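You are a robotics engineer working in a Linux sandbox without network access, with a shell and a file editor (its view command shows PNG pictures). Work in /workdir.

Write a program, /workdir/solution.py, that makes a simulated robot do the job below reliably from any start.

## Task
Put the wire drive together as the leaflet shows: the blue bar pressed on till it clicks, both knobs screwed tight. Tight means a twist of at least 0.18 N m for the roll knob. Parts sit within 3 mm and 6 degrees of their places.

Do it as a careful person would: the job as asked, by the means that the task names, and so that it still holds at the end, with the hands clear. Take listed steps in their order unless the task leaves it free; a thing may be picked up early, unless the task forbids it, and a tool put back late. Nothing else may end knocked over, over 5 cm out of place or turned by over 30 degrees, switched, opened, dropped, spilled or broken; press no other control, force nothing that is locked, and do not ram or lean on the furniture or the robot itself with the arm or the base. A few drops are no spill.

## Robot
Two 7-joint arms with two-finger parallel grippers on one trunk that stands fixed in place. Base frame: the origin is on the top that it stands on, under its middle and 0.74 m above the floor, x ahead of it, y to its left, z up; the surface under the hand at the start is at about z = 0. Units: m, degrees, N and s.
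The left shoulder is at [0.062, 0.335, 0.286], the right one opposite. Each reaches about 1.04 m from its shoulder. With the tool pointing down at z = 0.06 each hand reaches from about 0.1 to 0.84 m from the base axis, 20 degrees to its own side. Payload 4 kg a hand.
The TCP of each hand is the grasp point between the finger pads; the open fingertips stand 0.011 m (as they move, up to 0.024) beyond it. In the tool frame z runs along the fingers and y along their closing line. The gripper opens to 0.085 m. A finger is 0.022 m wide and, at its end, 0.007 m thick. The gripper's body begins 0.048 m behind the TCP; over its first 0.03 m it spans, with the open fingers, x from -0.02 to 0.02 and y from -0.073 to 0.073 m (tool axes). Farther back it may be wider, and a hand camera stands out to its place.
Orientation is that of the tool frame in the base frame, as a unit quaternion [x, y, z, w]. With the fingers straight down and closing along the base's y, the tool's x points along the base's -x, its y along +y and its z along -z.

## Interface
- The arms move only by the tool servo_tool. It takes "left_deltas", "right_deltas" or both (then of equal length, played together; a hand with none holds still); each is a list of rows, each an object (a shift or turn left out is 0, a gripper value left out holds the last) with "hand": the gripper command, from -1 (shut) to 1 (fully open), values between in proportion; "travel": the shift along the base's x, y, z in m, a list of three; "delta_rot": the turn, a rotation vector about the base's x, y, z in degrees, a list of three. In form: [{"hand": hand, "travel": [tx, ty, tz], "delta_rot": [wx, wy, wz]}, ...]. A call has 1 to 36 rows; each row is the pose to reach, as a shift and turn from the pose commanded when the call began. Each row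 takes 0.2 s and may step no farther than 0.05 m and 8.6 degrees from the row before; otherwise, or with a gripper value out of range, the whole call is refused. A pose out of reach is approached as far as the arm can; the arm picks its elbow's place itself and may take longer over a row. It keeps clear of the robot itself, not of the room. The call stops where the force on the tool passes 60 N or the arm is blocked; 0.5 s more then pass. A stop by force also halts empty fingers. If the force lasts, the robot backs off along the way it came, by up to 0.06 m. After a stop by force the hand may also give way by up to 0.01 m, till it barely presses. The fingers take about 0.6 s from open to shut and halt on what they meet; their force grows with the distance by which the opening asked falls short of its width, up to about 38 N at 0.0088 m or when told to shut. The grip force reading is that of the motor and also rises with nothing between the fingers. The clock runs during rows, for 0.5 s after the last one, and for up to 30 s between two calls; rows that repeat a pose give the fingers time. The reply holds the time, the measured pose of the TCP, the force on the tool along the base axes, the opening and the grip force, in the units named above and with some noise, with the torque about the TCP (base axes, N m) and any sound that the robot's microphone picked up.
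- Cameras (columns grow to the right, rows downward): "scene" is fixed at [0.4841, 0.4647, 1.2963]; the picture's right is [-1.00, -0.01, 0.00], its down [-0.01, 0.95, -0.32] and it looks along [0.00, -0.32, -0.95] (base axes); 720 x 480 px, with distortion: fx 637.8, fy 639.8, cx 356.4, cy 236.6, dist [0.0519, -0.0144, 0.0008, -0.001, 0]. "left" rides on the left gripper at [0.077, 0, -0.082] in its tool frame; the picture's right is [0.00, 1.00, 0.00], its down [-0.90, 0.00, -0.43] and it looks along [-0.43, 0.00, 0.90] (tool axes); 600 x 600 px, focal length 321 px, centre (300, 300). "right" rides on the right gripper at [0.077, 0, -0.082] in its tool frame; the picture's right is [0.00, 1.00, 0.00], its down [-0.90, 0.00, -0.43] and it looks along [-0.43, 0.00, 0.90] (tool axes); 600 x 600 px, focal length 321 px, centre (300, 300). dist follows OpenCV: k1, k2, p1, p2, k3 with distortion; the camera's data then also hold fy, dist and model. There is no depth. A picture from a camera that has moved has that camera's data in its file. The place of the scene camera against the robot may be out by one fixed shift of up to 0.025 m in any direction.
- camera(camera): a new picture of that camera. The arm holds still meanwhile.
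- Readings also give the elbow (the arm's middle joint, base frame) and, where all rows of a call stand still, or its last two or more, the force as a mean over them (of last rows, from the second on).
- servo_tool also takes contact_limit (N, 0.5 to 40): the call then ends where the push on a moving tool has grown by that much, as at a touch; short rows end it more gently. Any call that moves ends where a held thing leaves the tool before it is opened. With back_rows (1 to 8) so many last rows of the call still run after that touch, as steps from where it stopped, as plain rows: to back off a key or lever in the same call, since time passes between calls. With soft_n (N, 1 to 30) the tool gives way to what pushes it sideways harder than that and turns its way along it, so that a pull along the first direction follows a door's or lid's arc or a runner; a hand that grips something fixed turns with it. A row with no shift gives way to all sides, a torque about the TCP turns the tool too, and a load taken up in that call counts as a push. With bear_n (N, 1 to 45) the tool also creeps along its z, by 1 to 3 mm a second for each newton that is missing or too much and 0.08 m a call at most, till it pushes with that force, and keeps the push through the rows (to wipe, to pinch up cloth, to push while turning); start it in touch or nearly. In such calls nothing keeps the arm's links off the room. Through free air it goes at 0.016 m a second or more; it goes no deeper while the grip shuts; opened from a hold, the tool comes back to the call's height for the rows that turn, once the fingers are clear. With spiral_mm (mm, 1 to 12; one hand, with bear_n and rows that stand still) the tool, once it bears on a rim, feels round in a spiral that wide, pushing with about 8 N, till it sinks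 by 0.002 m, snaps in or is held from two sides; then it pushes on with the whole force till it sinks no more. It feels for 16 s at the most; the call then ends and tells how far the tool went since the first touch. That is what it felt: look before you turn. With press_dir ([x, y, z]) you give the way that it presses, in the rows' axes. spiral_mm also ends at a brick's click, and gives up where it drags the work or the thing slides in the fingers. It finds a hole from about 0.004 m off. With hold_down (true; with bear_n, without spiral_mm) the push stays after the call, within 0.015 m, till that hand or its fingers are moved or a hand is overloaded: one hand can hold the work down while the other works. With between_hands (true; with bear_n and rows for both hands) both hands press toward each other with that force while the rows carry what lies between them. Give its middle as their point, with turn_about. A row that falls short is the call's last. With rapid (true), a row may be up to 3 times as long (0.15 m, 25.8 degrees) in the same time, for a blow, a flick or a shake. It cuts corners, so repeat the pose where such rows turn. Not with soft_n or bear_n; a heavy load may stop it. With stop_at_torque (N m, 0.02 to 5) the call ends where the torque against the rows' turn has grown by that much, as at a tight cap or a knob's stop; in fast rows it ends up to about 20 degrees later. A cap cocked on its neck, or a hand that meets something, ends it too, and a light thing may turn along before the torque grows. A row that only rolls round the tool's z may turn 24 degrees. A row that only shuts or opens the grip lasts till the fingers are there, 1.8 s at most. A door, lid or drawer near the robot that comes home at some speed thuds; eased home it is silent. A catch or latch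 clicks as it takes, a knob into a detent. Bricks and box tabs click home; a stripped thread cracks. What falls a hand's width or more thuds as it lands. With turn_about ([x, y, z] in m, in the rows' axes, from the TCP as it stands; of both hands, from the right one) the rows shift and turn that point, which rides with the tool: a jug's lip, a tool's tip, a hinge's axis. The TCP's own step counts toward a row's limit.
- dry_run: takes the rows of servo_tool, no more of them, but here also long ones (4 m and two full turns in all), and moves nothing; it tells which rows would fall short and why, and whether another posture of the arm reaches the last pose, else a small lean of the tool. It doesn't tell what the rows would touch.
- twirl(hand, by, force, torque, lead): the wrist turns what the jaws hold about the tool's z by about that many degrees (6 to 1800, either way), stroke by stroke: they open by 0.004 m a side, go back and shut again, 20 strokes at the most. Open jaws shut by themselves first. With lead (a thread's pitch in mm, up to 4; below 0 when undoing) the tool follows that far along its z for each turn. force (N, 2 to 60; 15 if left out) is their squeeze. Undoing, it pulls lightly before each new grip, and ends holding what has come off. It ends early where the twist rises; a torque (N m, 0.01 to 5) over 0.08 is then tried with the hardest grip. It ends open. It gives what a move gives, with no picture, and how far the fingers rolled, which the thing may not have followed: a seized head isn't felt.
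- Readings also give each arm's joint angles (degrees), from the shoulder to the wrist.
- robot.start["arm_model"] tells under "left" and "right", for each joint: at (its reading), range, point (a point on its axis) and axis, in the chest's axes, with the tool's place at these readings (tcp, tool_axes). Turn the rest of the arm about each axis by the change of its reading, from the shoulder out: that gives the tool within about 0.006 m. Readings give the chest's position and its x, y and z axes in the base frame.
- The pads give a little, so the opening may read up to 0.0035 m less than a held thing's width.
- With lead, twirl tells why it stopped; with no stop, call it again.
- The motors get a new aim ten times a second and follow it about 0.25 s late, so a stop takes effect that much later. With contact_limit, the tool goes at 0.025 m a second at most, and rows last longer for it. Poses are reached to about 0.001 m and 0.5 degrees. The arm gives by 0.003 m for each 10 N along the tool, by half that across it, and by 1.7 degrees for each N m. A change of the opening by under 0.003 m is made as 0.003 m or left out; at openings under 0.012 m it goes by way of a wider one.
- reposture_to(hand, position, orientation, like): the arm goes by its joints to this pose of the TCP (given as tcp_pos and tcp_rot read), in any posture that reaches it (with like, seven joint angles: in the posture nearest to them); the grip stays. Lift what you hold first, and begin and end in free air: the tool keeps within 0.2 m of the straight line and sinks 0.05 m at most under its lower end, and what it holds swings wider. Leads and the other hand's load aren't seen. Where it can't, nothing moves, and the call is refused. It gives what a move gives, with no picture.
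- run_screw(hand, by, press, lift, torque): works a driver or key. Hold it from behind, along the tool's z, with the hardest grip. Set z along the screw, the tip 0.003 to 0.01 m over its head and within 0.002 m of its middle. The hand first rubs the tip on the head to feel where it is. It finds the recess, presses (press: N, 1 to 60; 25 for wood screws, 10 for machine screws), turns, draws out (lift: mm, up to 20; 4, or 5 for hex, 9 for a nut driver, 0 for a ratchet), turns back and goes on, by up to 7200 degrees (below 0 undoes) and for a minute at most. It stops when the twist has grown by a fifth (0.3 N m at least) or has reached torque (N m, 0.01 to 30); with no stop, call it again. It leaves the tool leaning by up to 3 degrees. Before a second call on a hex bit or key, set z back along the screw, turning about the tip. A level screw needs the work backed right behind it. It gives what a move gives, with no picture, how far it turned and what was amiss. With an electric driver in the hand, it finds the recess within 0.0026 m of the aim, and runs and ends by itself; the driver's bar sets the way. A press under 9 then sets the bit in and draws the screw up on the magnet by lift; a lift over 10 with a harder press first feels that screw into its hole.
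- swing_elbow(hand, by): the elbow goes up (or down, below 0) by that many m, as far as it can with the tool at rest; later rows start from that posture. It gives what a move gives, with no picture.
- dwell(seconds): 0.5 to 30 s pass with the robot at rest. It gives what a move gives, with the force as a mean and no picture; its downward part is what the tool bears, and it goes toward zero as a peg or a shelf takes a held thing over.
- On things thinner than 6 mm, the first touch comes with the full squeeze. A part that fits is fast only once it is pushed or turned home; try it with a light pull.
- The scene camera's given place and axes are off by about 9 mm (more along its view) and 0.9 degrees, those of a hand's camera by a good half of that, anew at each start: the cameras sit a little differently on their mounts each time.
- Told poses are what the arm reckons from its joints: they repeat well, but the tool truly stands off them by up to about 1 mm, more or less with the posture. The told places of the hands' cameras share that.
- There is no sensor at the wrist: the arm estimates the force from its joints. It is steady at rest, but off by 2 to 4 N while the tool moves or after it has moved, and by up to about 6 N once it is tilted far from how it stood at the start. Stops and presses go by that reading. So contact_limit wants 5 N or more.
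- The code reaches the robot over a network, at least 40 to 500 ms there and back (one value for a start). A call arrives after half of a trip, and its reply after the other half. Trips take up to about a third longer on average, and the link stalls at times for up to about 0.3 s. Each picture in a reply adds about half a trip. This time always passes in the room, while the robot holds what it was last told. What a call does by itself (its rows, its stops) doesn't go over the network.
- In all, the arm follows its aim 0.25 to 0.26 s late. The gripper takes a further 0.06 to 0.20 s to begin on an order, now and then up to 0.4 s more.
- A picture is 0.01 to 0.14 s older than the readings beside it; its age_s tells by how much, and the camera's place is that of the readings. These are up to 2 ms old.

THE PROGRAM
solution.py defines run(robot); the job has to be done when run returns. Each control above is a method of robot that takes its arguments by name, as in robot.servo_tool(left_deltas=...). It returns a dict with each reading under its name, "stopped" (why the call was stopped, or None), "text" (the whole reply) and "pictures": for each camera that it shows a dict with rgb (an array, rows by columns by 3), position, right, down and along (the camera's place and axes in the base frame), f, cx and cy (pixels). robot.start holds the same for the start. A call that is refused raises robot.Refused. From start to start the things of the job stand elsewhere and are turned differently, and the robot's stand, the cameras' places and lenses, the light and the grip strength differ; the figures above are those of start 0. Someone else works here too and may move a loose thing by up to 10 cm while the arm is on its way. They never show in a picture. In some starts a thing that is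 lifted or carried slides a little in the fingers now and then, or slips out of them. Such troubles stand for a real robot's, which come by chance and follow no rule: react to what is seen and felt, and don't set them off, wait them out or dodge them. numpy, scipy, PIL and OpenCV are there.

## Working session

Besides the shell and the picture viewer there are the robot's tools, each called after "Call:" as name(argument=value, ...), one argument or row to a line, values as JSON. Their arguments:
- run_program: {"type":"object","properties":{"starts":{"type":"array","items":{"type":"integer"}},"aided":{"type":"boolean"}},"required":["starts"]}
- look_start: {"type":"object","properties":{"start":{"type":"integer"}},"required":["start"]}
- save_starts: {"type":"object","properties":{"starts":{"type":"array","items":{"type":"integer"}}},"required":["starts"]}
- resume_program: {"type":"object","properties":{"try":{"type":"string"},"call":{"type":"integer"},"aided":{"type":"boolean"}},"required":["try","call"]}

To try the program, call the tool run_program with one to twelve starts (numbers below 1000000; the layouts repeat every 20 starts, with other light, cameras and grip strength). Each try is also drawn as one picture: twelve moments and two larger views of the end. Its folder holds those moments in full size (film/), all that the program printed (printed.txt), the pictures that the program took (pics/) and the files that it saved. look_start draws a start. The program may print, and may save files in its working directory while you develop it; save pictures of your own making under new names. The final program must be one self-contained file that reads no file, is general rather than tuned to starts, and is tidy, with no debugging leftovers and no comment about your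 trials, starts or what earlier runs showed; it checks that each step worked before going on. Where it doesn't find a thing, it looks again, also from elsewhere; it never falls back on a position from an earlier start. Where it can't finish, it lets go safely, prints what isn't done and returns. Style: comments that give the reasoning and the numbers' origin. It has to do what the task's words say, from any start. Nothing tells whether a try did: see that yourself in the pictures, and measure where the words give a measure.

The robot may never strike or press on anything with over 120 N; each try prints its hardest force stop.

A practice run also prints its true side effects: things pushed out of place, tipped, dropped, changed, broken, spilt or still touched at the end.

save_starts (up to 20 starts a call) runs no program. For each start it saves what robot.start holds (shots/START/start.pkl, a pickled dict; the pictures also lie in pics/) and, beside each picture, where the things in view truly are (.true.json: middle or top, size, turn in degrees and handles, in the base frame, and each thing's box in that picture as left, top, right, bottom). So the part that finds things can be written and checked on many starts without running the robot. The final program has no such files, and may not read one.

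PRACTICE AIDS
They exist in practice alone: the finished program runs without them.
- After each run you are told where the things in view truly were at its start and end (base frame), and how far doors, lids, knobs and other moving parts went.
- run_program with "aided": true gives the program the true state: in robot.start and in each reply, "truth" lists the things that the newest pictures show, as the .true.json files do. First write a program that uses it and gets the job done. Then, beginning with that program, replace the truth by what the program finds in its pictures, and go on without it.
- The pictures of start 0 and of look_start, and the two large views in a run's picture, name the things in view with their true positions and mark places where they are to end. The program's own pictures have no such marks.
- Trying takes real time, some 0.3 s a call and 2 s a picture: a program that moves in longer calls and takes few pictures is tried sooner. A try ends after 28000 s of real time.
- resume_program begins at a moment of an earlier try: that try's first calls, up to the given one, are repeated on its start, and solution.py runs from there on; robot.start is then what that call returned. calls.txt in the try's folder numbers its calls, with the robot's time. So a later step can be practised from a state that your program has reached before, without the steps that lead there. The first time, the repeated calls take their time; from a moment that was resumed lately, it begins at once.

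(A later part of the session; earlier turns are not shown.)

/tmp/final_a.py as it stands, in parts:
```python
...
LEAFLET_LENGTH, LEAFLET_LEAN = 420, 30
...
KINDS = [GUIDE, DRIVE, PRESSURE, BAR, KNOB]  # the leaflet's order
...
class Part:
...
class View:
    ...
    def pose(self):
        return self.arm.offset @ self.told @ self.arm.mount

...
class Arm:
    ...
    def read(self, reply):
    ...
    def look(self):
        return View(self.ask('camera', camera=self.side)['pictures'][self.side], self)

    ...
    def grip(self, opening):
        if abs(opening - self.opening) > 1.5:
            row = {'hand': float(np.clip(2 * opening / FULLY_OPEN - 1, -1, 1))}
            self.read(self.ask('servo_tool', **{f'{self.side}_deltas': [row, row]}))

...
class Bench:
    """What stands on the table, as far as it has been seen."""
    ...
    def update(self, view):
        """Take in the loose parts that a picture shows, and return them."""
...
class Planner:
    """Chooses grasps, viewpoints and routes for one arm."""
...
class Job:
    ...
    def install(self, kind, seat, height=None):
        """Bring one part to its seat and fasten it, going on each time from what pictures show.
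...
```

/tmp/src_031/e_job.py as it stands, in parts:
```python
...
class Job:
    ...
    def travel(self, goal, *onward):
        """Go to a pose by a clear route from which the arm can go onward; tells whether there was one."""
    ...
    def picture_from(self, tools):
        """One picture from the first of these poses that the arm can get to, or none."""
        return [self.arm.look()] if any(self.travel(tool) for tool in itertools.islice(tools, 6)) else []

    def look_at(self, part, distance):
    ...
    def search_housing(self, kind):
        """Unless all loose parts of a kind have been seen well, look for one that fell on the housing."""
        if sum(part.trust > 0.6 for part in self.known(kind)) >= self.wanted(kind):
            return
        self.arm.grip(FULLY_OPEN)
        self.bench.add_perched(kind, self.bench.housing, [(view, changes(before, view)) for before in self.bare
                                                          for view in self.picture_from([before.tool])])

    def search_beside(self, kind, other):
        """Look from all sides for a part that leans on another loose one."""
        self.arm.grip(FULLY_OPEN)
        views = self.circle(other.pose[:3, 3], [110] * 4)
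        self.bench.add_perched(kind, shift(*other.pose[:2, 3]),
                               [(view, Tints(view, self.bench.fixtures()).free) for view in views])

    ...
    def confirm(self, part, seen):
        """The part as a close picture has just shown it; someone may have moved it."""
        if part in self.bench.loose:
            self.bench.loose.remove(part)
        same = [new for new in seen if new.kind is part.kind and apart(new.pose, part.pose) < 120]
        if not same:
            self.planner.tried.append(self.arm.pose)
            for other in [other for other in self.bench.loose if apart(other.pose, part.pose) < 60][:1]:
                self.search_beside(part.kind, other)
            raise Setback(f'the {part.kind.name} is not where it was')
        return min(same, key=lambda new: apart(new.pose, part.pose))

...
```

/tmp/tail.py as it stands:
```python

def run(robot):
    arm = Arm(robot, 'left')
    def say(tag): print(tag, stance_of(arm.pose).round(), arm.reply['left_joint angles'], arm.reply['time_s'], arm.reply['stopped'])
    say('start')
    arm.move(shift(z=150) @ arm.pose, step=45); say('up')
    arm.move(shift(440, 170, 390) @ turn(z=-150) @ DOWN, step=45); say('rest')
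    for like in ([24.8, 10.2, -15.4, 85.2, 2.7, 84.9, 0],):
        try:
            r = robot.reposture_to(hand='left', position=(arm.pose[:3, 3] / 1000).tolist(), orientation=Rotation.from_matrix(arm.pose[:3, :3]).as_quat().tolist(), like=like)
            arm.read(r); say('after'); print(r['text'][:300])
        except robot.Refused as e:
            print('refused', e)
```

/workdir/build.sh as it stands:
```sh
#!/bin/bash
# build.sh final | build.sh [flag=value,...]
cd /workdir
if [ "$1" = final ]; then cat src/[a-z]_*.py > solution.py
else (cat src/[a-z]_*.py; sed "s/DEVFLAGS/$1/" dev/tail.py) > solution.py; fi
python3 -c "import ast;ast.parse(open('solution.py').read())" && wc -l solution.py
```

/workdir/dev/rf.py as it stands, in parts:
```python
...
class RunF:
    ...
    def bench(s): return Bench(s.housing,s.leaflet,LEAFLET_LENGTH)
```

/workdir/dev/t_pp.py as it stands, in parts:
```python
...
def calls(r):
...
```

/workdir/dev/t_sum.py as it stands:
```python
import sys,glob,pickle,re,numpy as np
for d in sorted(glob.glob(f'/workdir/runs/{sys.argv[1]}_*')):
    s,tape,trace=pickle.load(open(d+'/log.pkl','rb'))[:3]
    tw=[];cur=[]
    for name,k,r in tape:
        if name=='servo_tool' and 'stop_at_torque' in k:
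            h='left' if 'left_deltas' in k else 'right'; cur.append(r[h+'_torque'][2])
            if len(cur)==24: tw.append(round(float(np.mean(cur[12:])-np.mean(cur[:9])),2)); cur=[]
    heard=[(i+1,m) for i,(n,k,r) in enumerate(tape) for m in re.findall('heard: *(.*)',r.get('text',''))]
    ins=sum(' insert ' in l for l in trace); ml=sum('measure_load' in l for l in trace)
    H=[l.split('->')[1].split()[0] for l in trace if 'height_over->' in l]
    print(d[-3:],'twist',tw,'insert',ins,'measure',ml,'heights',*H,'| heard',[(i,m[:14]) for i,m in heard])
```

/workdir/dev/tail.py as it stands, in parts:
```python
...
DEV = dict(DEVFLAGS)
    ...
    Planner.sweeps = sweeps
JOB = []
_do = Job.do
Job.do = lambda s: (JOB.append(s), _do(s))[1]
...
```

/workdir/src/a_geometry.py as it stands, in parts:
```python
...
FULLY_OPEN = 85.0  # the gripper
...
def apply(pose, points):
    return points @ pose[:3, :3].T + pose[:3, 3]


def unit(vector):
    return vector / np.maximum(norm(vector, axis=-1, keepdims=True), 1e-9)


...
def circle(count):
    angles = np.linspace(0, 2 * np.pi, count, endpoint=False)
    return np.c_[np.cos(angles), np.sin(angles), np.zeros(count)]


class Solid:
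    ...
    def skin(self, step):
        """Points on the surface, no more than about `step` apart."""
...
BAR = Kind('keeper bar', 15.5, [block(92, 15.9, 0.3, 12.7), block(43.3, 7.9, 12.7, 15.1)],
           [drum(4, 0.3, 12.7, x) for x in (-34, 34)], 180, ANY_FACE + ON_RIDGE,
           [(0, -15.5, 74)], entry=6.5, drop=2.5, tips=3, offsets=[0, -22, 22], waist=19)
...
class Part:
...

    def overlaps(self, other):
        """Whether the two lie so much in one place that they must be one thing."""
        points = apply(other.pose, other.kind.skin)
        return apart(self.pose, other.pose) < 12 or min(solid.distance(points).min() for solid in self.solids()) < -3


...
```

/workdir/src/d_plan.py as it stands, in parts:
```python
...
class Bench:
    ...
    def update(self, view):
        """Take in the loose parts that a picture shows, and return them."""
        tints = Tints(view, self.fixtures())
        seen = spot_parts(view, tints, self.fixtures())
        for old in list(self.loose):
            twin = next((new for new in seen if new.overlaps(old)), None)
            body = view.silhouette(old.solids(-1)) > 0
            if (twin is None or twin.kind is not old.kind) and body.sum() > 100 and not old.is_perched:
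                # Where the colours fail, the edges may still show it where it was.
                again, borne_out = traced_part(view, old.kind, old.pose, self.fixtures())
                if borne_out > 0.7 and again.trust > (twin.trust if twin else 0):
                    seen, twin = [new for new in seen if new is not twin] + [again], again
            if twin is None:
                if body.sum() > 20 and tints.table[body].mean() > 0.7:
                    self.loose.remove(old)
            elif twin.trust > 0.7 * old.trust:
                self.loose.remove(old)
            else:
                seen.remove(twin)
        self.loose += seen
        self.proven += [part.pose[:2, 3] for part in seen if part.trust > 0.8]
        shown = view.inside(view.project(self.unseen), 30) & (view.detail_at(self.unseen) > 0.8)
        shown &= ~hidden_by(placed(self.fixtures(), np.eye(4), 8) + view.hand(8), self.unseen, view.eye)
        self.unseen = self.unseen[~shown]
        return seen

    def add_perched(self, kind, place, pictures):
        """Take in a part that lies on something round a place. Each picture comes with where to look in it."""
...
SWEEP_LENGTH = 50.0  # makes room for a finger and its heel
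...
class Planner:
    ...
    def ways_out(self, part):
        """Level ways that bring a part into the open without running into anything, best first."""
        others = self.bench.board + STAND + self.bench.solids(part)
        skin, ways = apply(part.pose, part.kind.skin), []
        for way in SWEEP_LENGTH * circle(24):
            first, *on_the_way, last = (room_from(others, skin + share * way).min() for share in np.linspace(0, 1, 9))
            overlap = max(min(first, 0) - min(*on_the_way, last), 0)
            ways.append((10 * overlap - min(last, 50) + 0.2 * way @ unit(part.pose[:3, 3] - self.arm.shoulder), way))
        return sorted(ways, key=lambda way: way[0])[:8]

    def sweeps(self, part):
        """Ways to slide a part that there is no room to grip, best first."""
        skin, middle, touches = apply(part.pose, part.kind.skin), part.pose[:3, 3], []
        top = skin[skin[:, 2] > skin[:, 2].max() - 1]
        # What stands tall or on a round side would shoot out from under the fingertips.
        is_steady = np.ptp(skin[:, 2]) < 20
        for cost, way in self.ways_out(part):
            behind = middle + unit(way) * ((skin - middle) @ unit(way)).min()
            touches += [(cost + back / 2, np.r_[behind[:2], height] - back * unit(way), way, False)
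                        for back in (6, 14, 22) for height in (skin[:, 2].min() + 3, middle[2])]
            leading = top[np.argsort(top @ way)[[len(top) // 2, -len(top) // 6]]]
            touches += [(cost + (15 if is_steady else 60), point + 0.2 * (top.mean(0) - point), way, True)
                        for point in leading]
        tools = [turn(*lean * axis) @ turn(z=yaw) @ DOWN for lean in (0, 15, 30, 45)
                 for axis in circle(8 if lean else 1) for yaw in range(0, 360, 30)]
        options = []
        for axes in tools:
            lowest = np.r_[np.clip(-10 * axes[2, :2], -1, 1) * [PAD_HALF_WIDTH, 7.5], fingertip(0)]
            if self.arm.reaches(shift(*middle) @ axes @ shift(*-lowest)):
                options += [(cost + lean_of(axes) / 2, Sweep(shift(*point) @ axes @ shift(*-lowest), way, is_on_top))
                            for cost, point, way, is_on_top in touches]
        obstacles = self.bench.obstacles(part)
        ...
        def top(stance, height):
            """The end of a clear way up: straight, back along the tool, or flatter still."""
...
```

View /workdir/pics/s1.png

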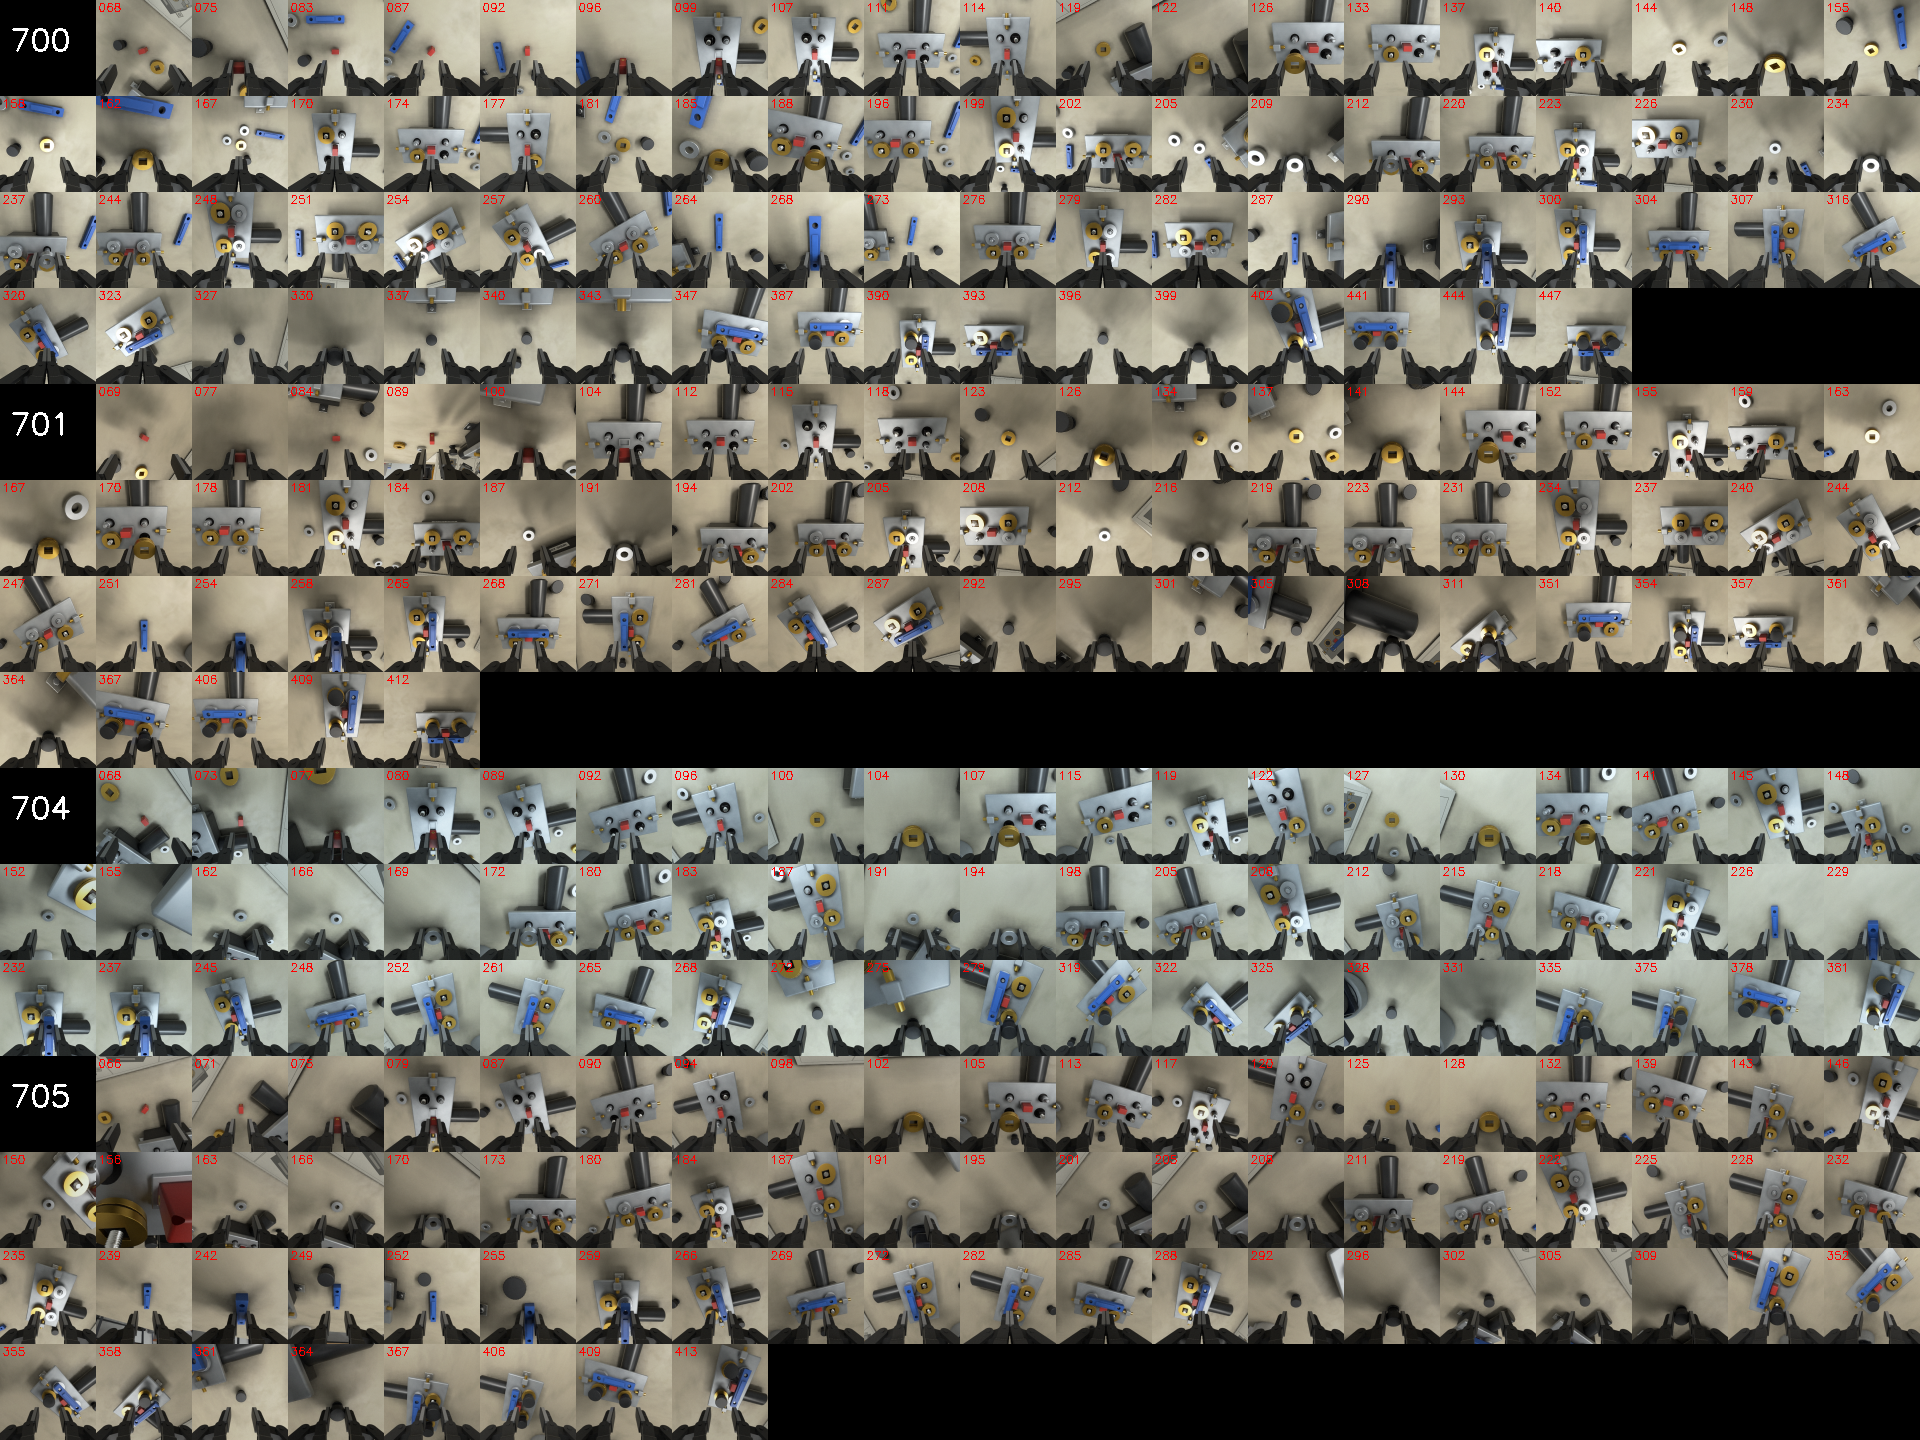

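View /workdir/pics/s2.png

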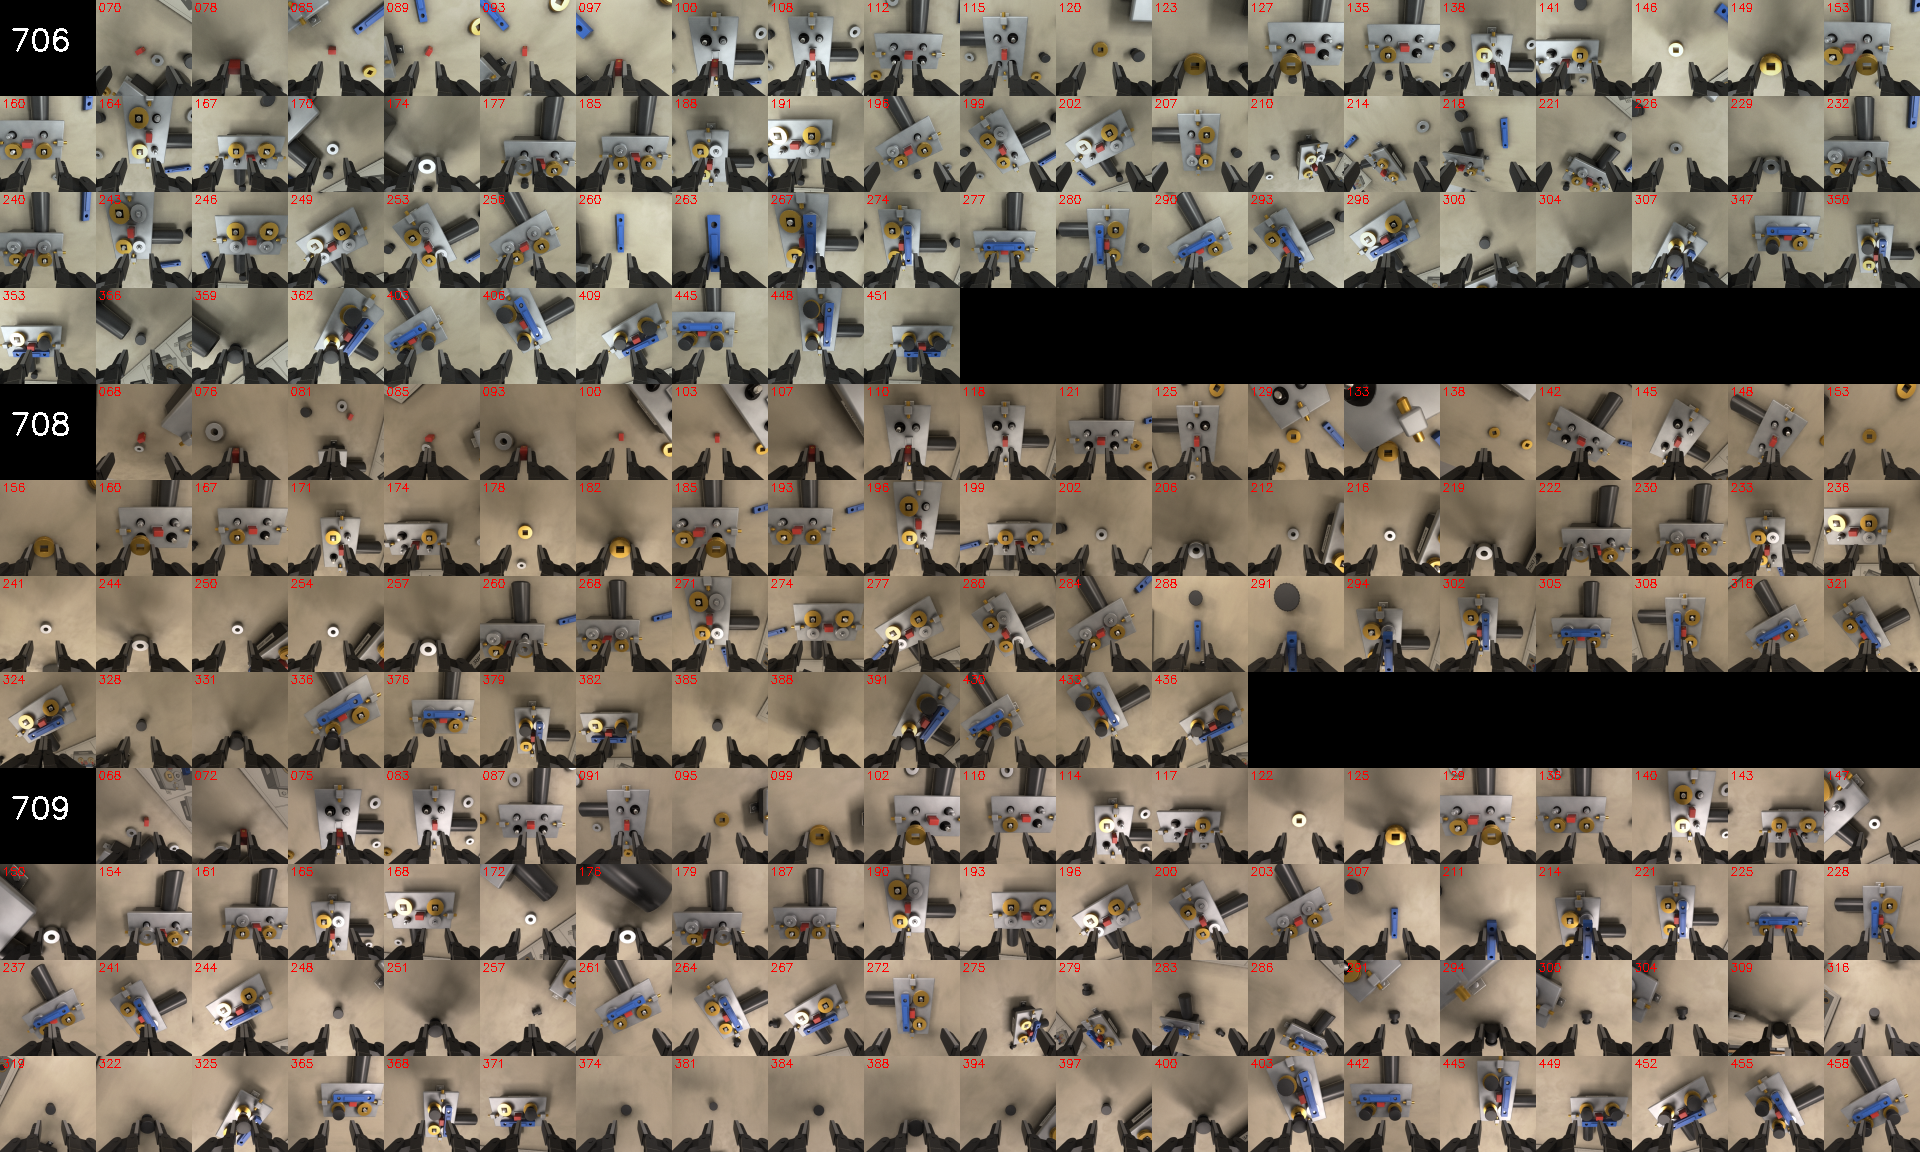

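View /workdir/pics/s3.png

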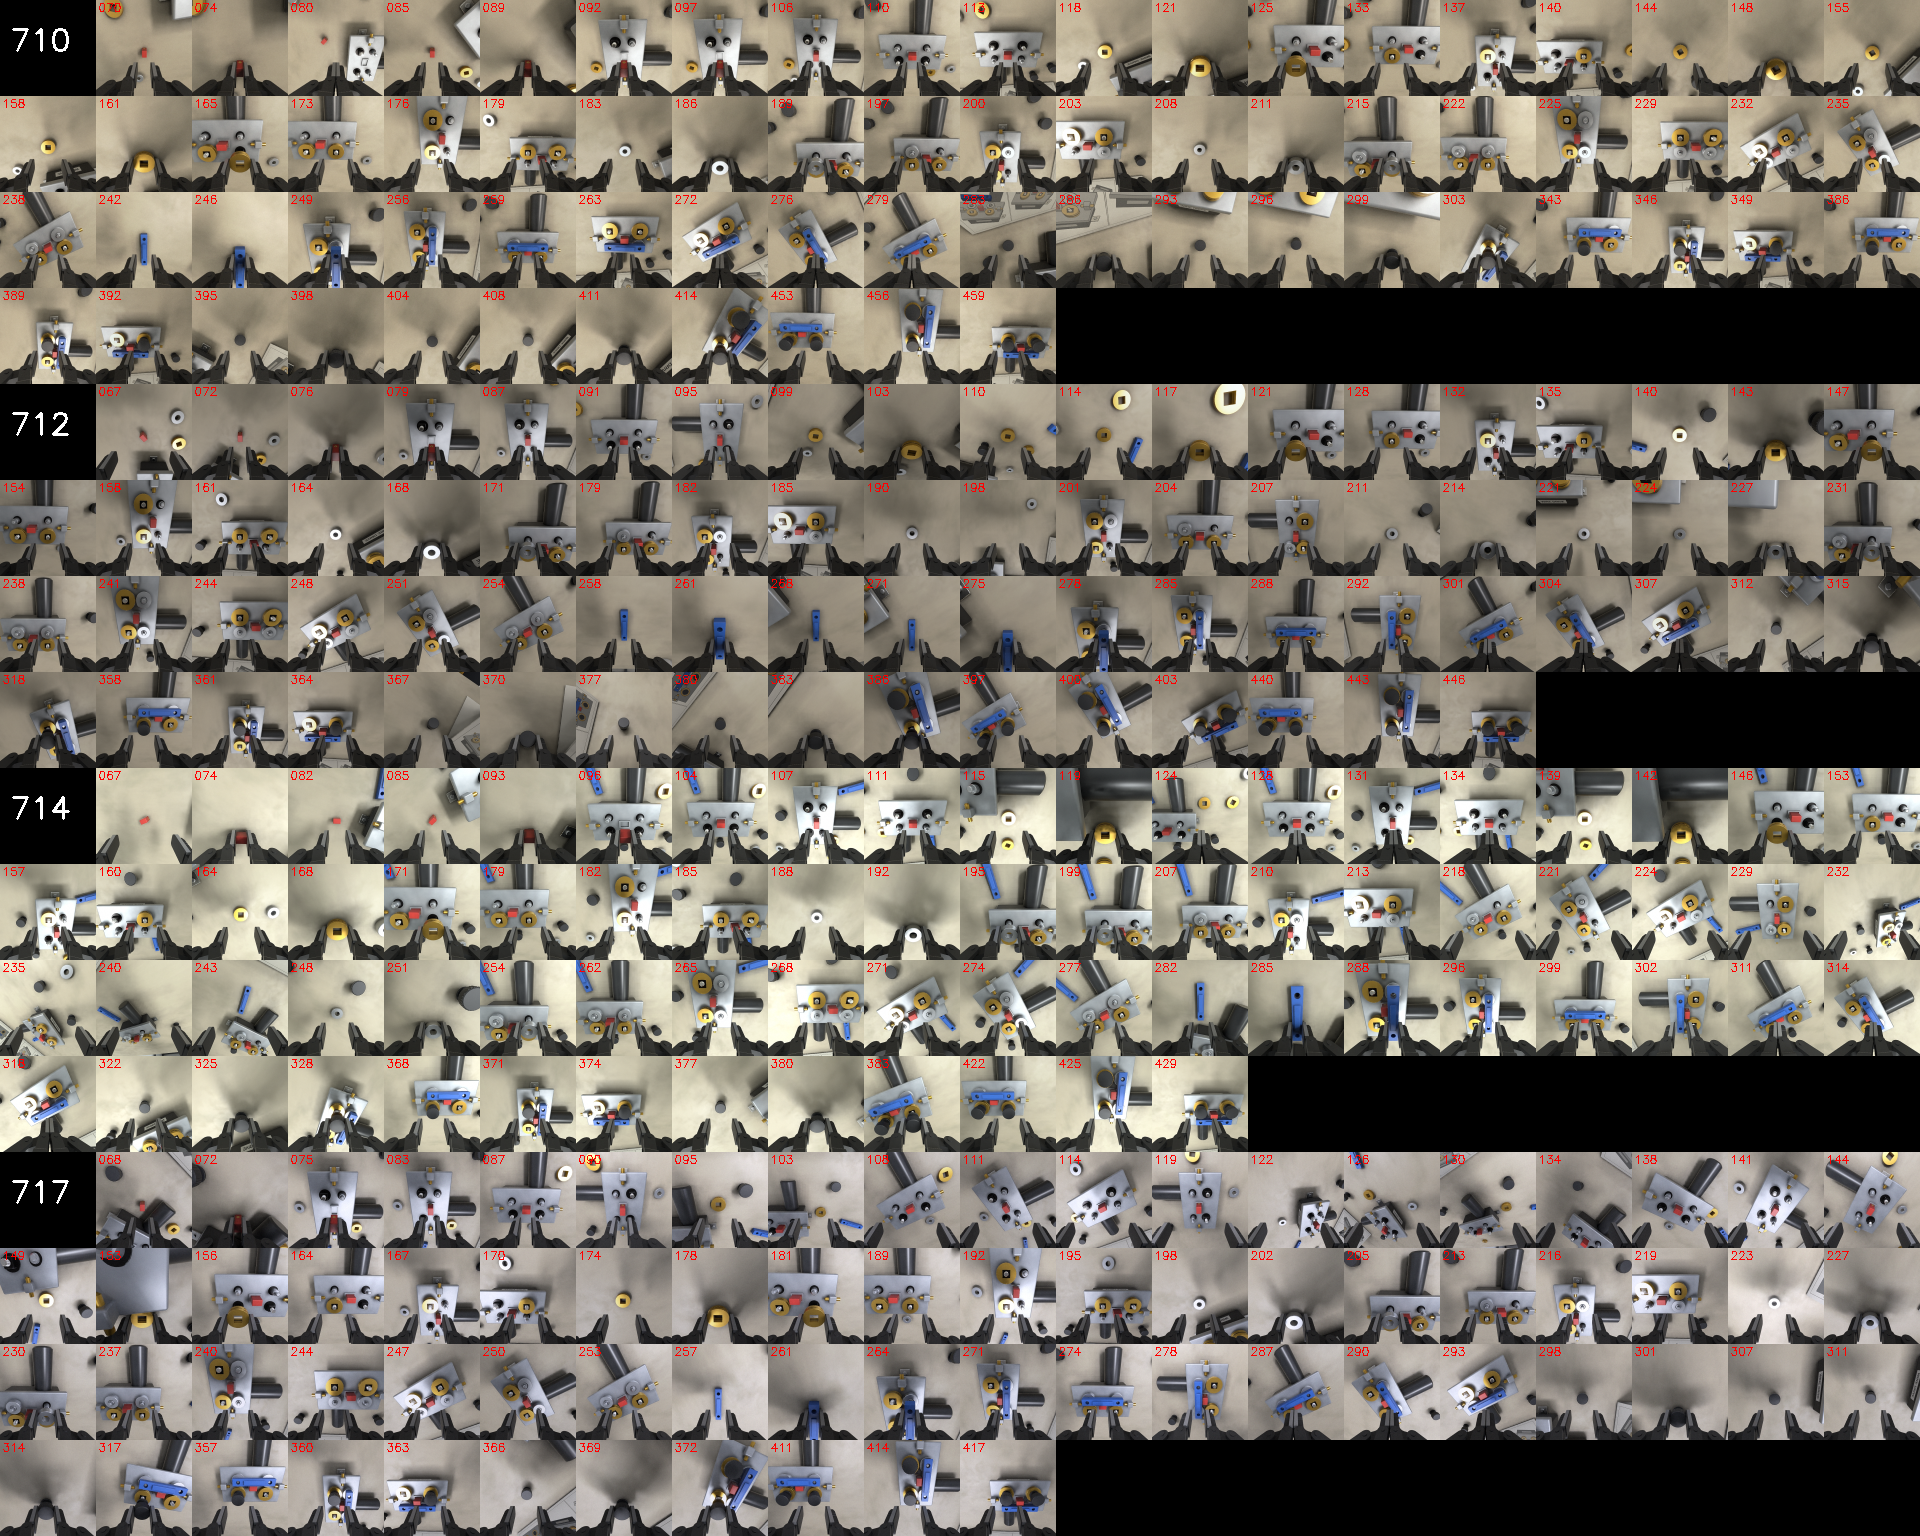

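```bash
cd /workdir && cat runs/034_start705/pics/156_right.json
```

```text
{"position": [0.2656, -0.0279, 0.0882], "right": [0.6525, -0.7578, -0.0003], "down": [-0.577, -0.4971, 0.648], "along": [-0.4912, -0.4227, -0.7617], "f": 320.8, "cx": 300.0, "cy": 300.0, "age_s": 0.036}
```

```bash
cd /workdir && python3 - <<'E'
import glob,itertools
for d in sorted(glob.glob('runs/034_*')):
    L=[l.split() for l in open(d+'/calls.txt')]; t=[0]+[float(l[1]) for l in L]
    s=''
    for i,l in enumerate(L):
        if l[3]=='twirl': s+=f' T{t[i+1]-t[i]:.0f}'
        elif s: s+={'servo_tool':'.','camera':'c','dry_run':''}.get(l[3],'R')
    print(d[-3:],s)
E
python3 dev/t_sum.py 031 | cut -c1-220 | head -40
```

```text
700  T63 T73 T50.............................c.c.c.c..c.c.. T63 T72 T49.............................c.c.c.
701  T64 T60 T53.............................c.c.c.c..c.c.. T62 T71 T53.............................c.c.c.
703  T64 T73 T39.............................c.c.c.c..c.c.. T64 T73 T40.............................c.c.c.c.c.c.
704  T63 T74 T51.............................c.c.c.c..c.c.. T64 T62 T66.............................c.c.c.
705  T63 T73 T52.............................c.c.c.c..c.c.. T65 T60 T64.............................c.c.c.
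706  T64 T72 T39.............................c.c.c.c..c.c.. T65 T60 T60 T21.............................c.c.c.. T12.............................c.c.c.
708  T61 T72 T51.............................c.c.c.c..c.c.. T65 T73 T38.............................c.c.c.
709  T63 T59 T52.............................c.c.c.c.....c.c..c....c.c..c.c.. T63 T59 T53.............................c.c.c.c.c.c.
710  T64 T60 T53.............................c.c.c.. T12.............................c.c.c.c..c....c.c..c.c.. T64 T73 T40.............................c.c.c.
712  T63 T72 T40.............................c.c.c.c..c....c.c..c.c.. T62 T72 T29..c.c.c... T16.............................c.c.c.
714  T64 T73 T38.............................c.c.c.c..c.c.. T61 T73 T53.............................c.c.c.
717  T61 T71 T52.............................c.c.c.c..c.c.. T64 T73 T38.............................c.c.c.
600 twist [0.36, 0.22] insert 8 measure 8 heights -0.20 -0.00 0.02 -0.71 -0.47 0.29 0.97 0.11 -0.60 -0.38 | heard [(232, 'snap')]
601 twist [0.35, 0.27] insert 11 measure 10 heights 0.05 -0.01 -0.05 0.02 0.13 -0.92 -0.78 0.26 1.37 -0.11 None -0.44 -0.96 0.16 | heard [(285, 'snap')]
602 twist [0.18, 0.17, 0.29] insert 8 measure 8 heights -0.30 -0.19 -0.31 -0.40 -0.60 0.20 1.00 -0.31 -0.57 -0.53 -0.75 | heard [(202, 'snap')]
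604 twist [0.22, 0.28] insert 11 measure 9 heights -0.12 0.11 0.30 -0.13 -0.04 -0.15 -0.33 0.09 -0.03 1.31 -0.07 -0.96 -0.74 0.35 | heard [(311, 'snap'), (381, 'thud')]
605 twist [0.29, 0.26] insert 8 measure 8 heights 0.20 0.44 0.65 -0.35 -0.01 0.49 1.58 0.33 -0.47 -0.75 | heard [(242, 'snap')]
607 twist [0.24, 0.22] insert 11 measure 8 heights -0.28 -0.59 -0.16 -0.48 -0.69 -0.91 0.23 1.14 -0.18 -0.88 -0.99 -0.24 | heard [(267, 'snap')]
612 twist [0.19, 0.33] insert 9 measure 9 heights 0.02 -0.27 -0.03 0.01 -0.28 -0.57 0.48 1.33 0.16 -0.79 -0.74 | heard [(267, 'snap')]
613 twist [0.38, 0.22] insert 8 measure 8 heights -0.41 0.01 -0.08 -0.29 -0.25 0.42 1.09 0.23 -0.32 -0.47 | heard [(220, 'snap')]
615 twist [0.34, 0.27] insert 8 measure 9 heights 0.03 -0.02 0.13 -0.08 -0.41 -0.43 0.66 1.43 0.07 -0.55 -0.85 | heard [(266, 'snap')]
616 twist [0.26, 0.21] insert 8 measure 8 heights -0.17 0.06 -0.23 -0.06 -0.43 -0.80 0.25 1.07 -0.05 -0.90 -0.96 | heard [(251, 'snap')]
618 twist [0.33, 0.23] insert 8 measure 8 heights -0.05 0.01 0.17 -0.59 -0.52 0.28 1.17 0.16 -0.58 -0.94 | heard [(243, 'snap')]
619 twist [0.21, 0.21] insert 8 measure 8 heights -0.19 0.23 -0.11 -0.57 -0.30 0.15 0.89 -0.19 -0.90 -0.95 | heard [(214, 'snap')]
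```

```bash
cd /workdir && cp -r src /tmp/src_034 && cat dev/sub.py && python3 - <<'E'
import re
def sub(f,a,b):
    s=open(f).read(); assert s.count(a)==1,(f,a,s.count(a)); open(f,'w').write(s.replace(a,b))
J,P,G='src/e_job.py','src/d_plan.py','src/a_geometry.py'
sub(J,'''        return [self.arm.look()] if any(self.travel(tool) for tool in itertools.islice(tools, 6)) else []
''','''        if not any(self.travel(tool) for tool in itertools.islice(tools, 6)):
            return []
        self.arm.grip(FULLY_OPEN)  # shut fingers would hide what the hand points at
        return [self.arm.look()]
''')
sub(J,'''            return
        self.arm.grip(FULLY_OPEN)
        self.bench.add_perched(kind, self.bench.housing''','''            return
        self.bench.add_perched(kind, self.bench.housing''')
sub(J,'''        self.arm.grip(FULLY_OPEN)
        views = self.circle(other.pose''','''        views = self.circle(other.pose''')
sub(J,'''        if part in self.bench.loose:
            self.bench.loose.remove(part)
        same''','''        if part in self.bench.loose and part not in seen:
            self.bench.loose.remove(part)
        same''')
sub(P,'''            if twin is None:
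                if body.sum() > 20 and tints.table[body].mean() > 0.7:
                    self.loose.remove(old)
            elif twin.trust > 0.7 * old.trust:
                self.loose.remove(old)
            else:
                seen.remove(twin)
''','''            if twin or body.sum() > 20 and tints.table[body].mean() > 0.7:
                self.loose.remove(old)
            if twin and twin.trust <= 0.7 * old.trust:  # it is still there, and the better reading stands
                seen[seen.index(twin)] = old
''')
sub(G,'''    def overlaps(self, other):''','''    def is_on_ridge(self):
        return self.kind is BAR and not self.is_perched and -0.9 < self.pose[2, 2] < -0.5

    def overlaps(self, other):''')
sub(P,'''        skin, ways = apply(part.pose, part.kind.skin), []
        for way in SWEEP_LENGTH * circle(24):
''','''        skin, ways = apply(part.pose, part.kind.skin), []
        # Best is toward the arm, but a bar on its ridge has to go the other way than that points, to fall flat.
        uphill = part.pose[:3, 2] if part.is_on_ridge() else 0.2 * unit(part.pose[:3, 3] - self.arm.shoulder)
        for way in SWEEP_LENGTH * circle(24):
''')
sub(P,'''+ 0.2 * way @ unit(part.pose[:3, 3] - self.arm.shoulder), way))''','''+ way @ uphill, way))''')
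sub(P,'''        # What stands tall or on a round side would shoot out from under the fingertips.
        is_steady = np.ptp(skin[:, 2]) < 20
''','''        # What stands tall or on a round side would shoot out from under the fingertips. A bar on its
        # ridge only tips over if it is dragged by its top; pushed from behind, it slides as it is.
        top_cost = -30 if part.is_on_ridge() else 15 if np.ptp(skin[:, 2]) < 20 else 60
''')
sub(P,'''            touches += [(cost + (15 if is_steady else 60), point + 0.2 * (top.mean(0) - point), way, True)
                        for point in leading]
''','''            touches += [(cost + top_cost, point + 0.2 * (top.mean(0) - point), way, True) for point in leading]
''')
E
python3 - <<'E'
import pickle,glob,os,numpy as np
d='/workdir/runs/034_start703'
cams=[int(l.split()[0]) for l in open(d+'/calls.txt') if 'camera' in l]
ns=sorted(int(os.path.basename(f).split('_')[0]) for f in glob.glob(d+'/pics/*.png'))[3:]
print({n:c for n,c in zip(ns,cams) if n in (387,397,410,418,446,476,507)})
print([np.round(x,5).tolist() for x in pickle.load(open(d+'/calf.pkl','rb'))])
E
```

```text
def sub(path, old, new):
    path='/workdir/'+path; s=open(path).read(); assert s.count(old)==1,(path,old,s.count(old)); open(path,'w').write(s.replace(old,new))
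def swap(path, start, end, new):
    """replace from the line holding `start` up to (not including) `end`"""
    path='/workdir/'+path; s=open(path).read(); assert s.count(start)==1,(start,s.count(start)); i=s.index(start); j=s.index(end,i+len(start)) if end else len(s); open(path,'w').write(s[:i]+new+s[j:])
{387: 347, 397: 356, 410: 368, 418: 376, 446: 402, 476: 431, 507: 461}
[[[0.99999, -0.00302, 0.00147, 0.53893], [0.00303, 0.99996, -0.00864, -2.28534], [-0.00144, 0.00864, 0.99996, -5.02581], [0.0, 0.0, 0.0, 1.0]], [[1.0, -0.001, 0.0, 528.76386], [0.001, 1.0, 0.0, 0.86758], [0.0, 0.0, 1.0, 0.0], [0.0, 0.0, 0.0, 1.0]], [[-0.99144, -0.13053, 0.0, 546.72555], [0.13053, -0.99144, 0.0, -211.46342], [0.0, 0.0, 1.0, 0.0], [0.0, 0.0, 0.0, 1.0]]]
```

```bash
cd /workdir && python3 - <<'E'
s=open('dev/tail.py').read()
new='''if DEV.get('preset'):
    # test harness: go on from a resumed moment of try 034_start703 with the bar only
    def do(s):
        m,H,L=map(np.array,[[[0.99999, -0.00302, 0.00147, 0.53893], [0.00303, 0.99996, -0.00864, -2.28534], [-0.00144, 0.00864, 0.99996, -5.02581], [0.0, 0.0, 0.0, 1.0]], [[1.0, -0.001, 0.0, 528.76386], [0.001, 1.0, 0.0, 0.86758], [0.0, 0.0, 1.0, 0.0], [0.0, 0.0, 0.0, 1.0]], [[-0.99144, -0.13053, 0.0, 546.72555], [0.13053, -0.99144, 0.0, -211.46342], [0.0, 0.0, 1.0, 0.0], [0.0, 0.0, 0.0, 1.0]]])
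        s.arm.mount = m; s.bench = Bench(H, L, LEAFLET_LENGTH); s.planner = Planner(s.arm, s.bench)
        s.bench.fitted = [Part(k, H @ seat) for k in KINDS[:3] for seat in k.seats]
        s.bench.proven += [(769, -16), (618, 169), (268, 137), (388, -121), (708, 87)]
        s.bench.update(s.arm.look())
        s.install(BAR, H @ BAR.seats[0])
    Job.do = do
JOB = []
'''
assert s.count('JOB = []\n')==1
open('dev/tail.py','w').write(s.replace('JOB = []\n',new))
E
./build.sh "preset=1"; cat dev/key.sh dev/tr.sh
```

```text
2244 solution.py
#!/bin/bash
dev/tr.sh $1 ${2:-0} ${3:-9999} ${4:-140} | grep -E "!!|DROPPED|^ *[0-9]+ (take|approach|install)|height_over|follow-> False|tighten|grasp-> None|Traceback|Error" | sed 's/ q7.*Tz[-0-9.]*//; s/Setback //'
#!/bin/bash
# tr.sh run from to [width]
sed 's/left joints allow.*//; s/right joints allow.*//; s/; the commanded pose is now.*//; s/  */ /g; s/\[ /[/g; s/-0\. /0 /g; s/\. / /g' /workdir/runs/$1/trace.txt | awk -v a=${2:-0} -v b=${3:-9999} '$1>=a && $1<=b' | grep -v " pic$" | grep -v "^ *[0-9]* grip-> " | cut -c1-${4:-170}
```

Call:
resume_program(
  try="034_start703",
  call=368,
)

```text
start 703: the program ran to its end; ended at 814 s after 87 calls; force stops 0; side effects: none; picture: runs/035_start703/film.png
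truly, at the start (base frame, m): drive roll middle [0.769, -0.016, 0.006], turned -126.0 degrees; pressure roll middle [0.388, -0.121, 0.006], turned -38.0 degrees; drive roll middle [0.418, -0.057, 0.006], turned -139.0 degrees; pressure roll middle [0.665, -0.004, 0.006], turned -24.0 degrees; wire guide middle [0.618, 0.169, 0.013], turned 60.0 degrees; roll knob middle [0.708, 0.087, 0.016], turned 16.0 degrees; roll knob middle [0.54, -0.109, 0.016], turned 33.0 degrees; keeper bar middle [0.268, 0.137, 0.008], turned -10.0 degrees; leaflet middle [0.536, -0.309, 0.133], turned 172.0 degrees
truly, at the end (base frame, m): drive roll middle [0.496, 0.019, 0.067], turned 89.0 degrees; pressure roll middle [0.496, -0.016, 0.067], turned 173.0 degrees; drive roll middle [0.564, 0.019, 0.067], turned -90.0 degrees; pressure roll middle [0.564, -0.016, 0.067], turned -166.0 degrees; wire guide middle [0.53, 0.0, 0.071], turned -1.0 degrees; roll knob middle [0.708, 0.087, 0.016], turned 16.0 degrees; roll knob middle [0.54, -0.109, 0.016], turned 33.0 degrees; keeper bar middle [0.53, -0.016, 0.082], turned 0.0 degrees; leaflet middle [0.536, -0.309, 0.133], turned 172.0 degrees
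87 calls, 189 s; []
```

```bash
cd /workdir && dev/tr.sh 035_start703 0 9999 150 | grep -v "follow->" | head -60
```

```text
 1 update-> [<keeper bar T[448.9 57.7 7.7 0 0 -130 ] d0.7>] 
 1 install keeper bar P[528.8 -14.6 81.8 0 0 0.1] 
 1 find keeper bar P[528.8 -14.6 81.8 0 0 0.1] 
 1 -> <keeper bar T[448.9 57.7 7.7 0 0 -130 ] d0.7> 
 1 approach <keeper bar T[448.9 57.7 7.7 0 0 -130 ] d0.7> 
 1 grasp-> G(T[469 81.6 27.7 -34.5 28.9 -130 ] w16+10 stage)  
 1 look_at <keeper bar T[448.9 57.7 7.7 0 0 -130 ] d0.7> 90 
 5 update-> [<keeper bar T[448.3 58.7 9.2 27.1 32.7 -129.6] d1.4>] 
 5 -> [<keeper bar T[448.3 58.7 9.2 27.1 32.7 -129.6] d1.4>] 
 5 grasp-> None  
 5 -> [<keeper bar T[448.3 58.7 9.2 27.1 32.7 -129.6] d1.4>, None] 
 5 sweep <keeper bar T[448.3 58.7 9.2 27.1 32.7 -129.6] d1.4> 
 11 look_at <keeper bar T[398.3 58.7 9.2 27.1 32.7 -129.6] d0.0> 120 
 15 update-> [<keeper bar T[411.1 56.5 7.7 0 0 -129.1] d1.2>] 
 15 -> [<keeper bar T[411.1 56.5 7.7 0 0 -129.1] d1.2>] 
 15 search_housing keeper bar 
 15 find keeper bar P[528.8 -14.6 81.8 0 0 0.1] 
 15 -> <keeper bar T[411.1 56.5 7.7 0 0 -129.1] d1.2> 
 15 approach <keeper bar T[411.1 56.5 7.7 0 0 -129.1] d1.2> 
 15 grasp-> G(T[405.3 49.4 27.7 34.9 -28.4 50.9] w16+10 stage)  
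 15 look_at <keeper bar T[411.1 56.5 7.7 0 0 -129.1] d1.2> 90 
 18 update-> [<keeper bar T[410.8 56.6 7.7 0 0 -129.1] d1.5>] 
 18 -> [<keeper bar T[410.8 56.6 7.7 0 0 -129.1] d1.5>] 
 18 grasp-> G(T[405 49.5 27.7 34.9 -28.4 50.9] w16+10 stage)  
 21 -> [<keeper bar T[410.8 56.6 7.7 0 0 -129.1] d1.5>, G(T[405 49.5 27.7 34.9 -28.4 50.9] w16+10 stage)] (4s cpu)
 21 take <keeper bar T[410.8 56.6 7.7 0 0 -129.1] d1.5> G(T[405 49.5 27.7 34.9 -28.4 50.9] w16+10 stage) 
 24 fit T[409.7 57.4 7.8 0 0 -129 ] moved [-0.84, 0.52, 0.11] [0 0 -0.2] s0.94
 24 -> None L([8.04, 0.98, 19.94] [-166.2 0.7 68.7] w16.0 s0.94) 
 24 set_down 
 30 update-> [<keeper bar P[526.2 125.1 46 30.4 -86.2 30.4] d1.5>, <roll knob P[708.1 87.5 15.5 0 0 0 ] d0.6>] 
 30 find keeper bar P[528.8 -14.6 81.8 0 0 0.1] 
 30 -> <keeper bar P[526.2 125.1 46 30.4 -86.2 30.4] d1.5> 
 30 approach <keeper bar P[526.2 125.1 46 30.4 -86.2 30.4] d1.5> 
 30 grasp-> G(T[510.3 112.3 55.2 28.2 -35 38.9] w16+10 stage)  
 30 look_at <keeper bar P[526.2 125.1 46 30.4 -86.2 30.4] d1.5> 90 
 34 update-> [<keeper bar P[524.5 124.9 46 29 -86.6 29 ] d1.4>, <roll knob P[705.9 87.5 15.5 0 0 0.2] d1.0>] 
 34 -> [<keeper bar P[524.5 124.9 46 29 -86.6 29 ] d1.4>, <roll knob P[705.9 87.5 15.5 0 0 0.2] d1.0>] (3s cpu)
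 34 grasp-> G(T[508.2 112.6 55.2 27.1 -35.9 37 ] w16+10 stage)  
 37 -> [<keeper bar P[524.5 124.9 46 29 -86.6 29 ] d1.4>, G(T[508.2 112.6 55.2 27.1 -35.9 37 ] w16+10 stage)] (3s cpu)
 37 take <keeper bar P[524.5 124.9 46 29 -86.6 29 ] d1.4> G(T[508.2 112.6 55.2 27.1 -35.9 37 ] w16+10 stage) 
 40 fit P[523.7 125.3 45.6 29 -86.6 29 ] moved [-0.84, 0.48, -0.4] [0 0 -0.] s0.71
 40 -> None L([-6.92, 0.89, 20.84] [0 -45.2 0.2] w16.0 s0.71) 
 40 set_down 
 46 update-> [<keeper bar P[525.2 124.8 7.8 0 0 40.1] d1.4>] 
 46 find keeper bar P[528.8 -14.6 81.8 0 0 0.1] 
 46 -> <keeper bar P[525.2 124.8 7.8 0 0 40.1] d1.4> 
 46 approach <keeper bar P[525.2 124.8 7.8 0 0 40.1] d1.4> 
 46 grasp-> G(T[508.3 110.6 27.1 0 0 40.1] w16+10 direct)  
 49 update-> [<keeper bar P[523.8 124.7 7.8 0 0 40 ] d1.3>] 
 49 grasp-> G(T[506.9 110.6 27.1 0 0 40 ] w16+10 direct)  
 49 -> [<keeper bar P[523.8 124.7 7.8 0 0 40 ] d1.3>, G(T[506.9 110.6 27.1 0 0 40 ] w16+10 direct)] 
 49 take <keeper bar P[523.8 124.7 7.8 0 0 40 ] d1.3> G(T[506.9 110.6 27.1 0 0 40 ] w16+10 direct) 
 52 fit P[523.2 125.7 7.9 0 0 39.7] moved [-0.41, 0.81, 0.07] [0 0 -0.4] s0.89
 52 -> None L([-22.6, 0.88, 19.07] [0 0.4 0.5] w16.0 s0.89) 
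 52 insert P[528.8 -14.6 81.8 0 0 0.1] T[550.8 -14.6 101 0 0 -179.9] 
 54 measure_load 
 55 fit P[528.1 -13.3 101.4 -0.9 0.2 179.7] moved [-0.42, 1.28, 0.26] [0 0.5 0 ] s0.94
 55 fit P[534.2 -13.6 107.5 -5.4 0.5 179.3] moved [-0.29, 0.9, -0.65] [0.2 -0.5 -0.2] s0.69
 55 -> None L([-23.02, -0.4, 17.81] [0 0.9 0.4] w16.0 s0.89) 
 69 fit P[528.2 -14.4 83.1 0.6 0.1 0.4] moved [-0.55, 0.26, -0.65] [0.6 0.1 0.3] s0.91
```

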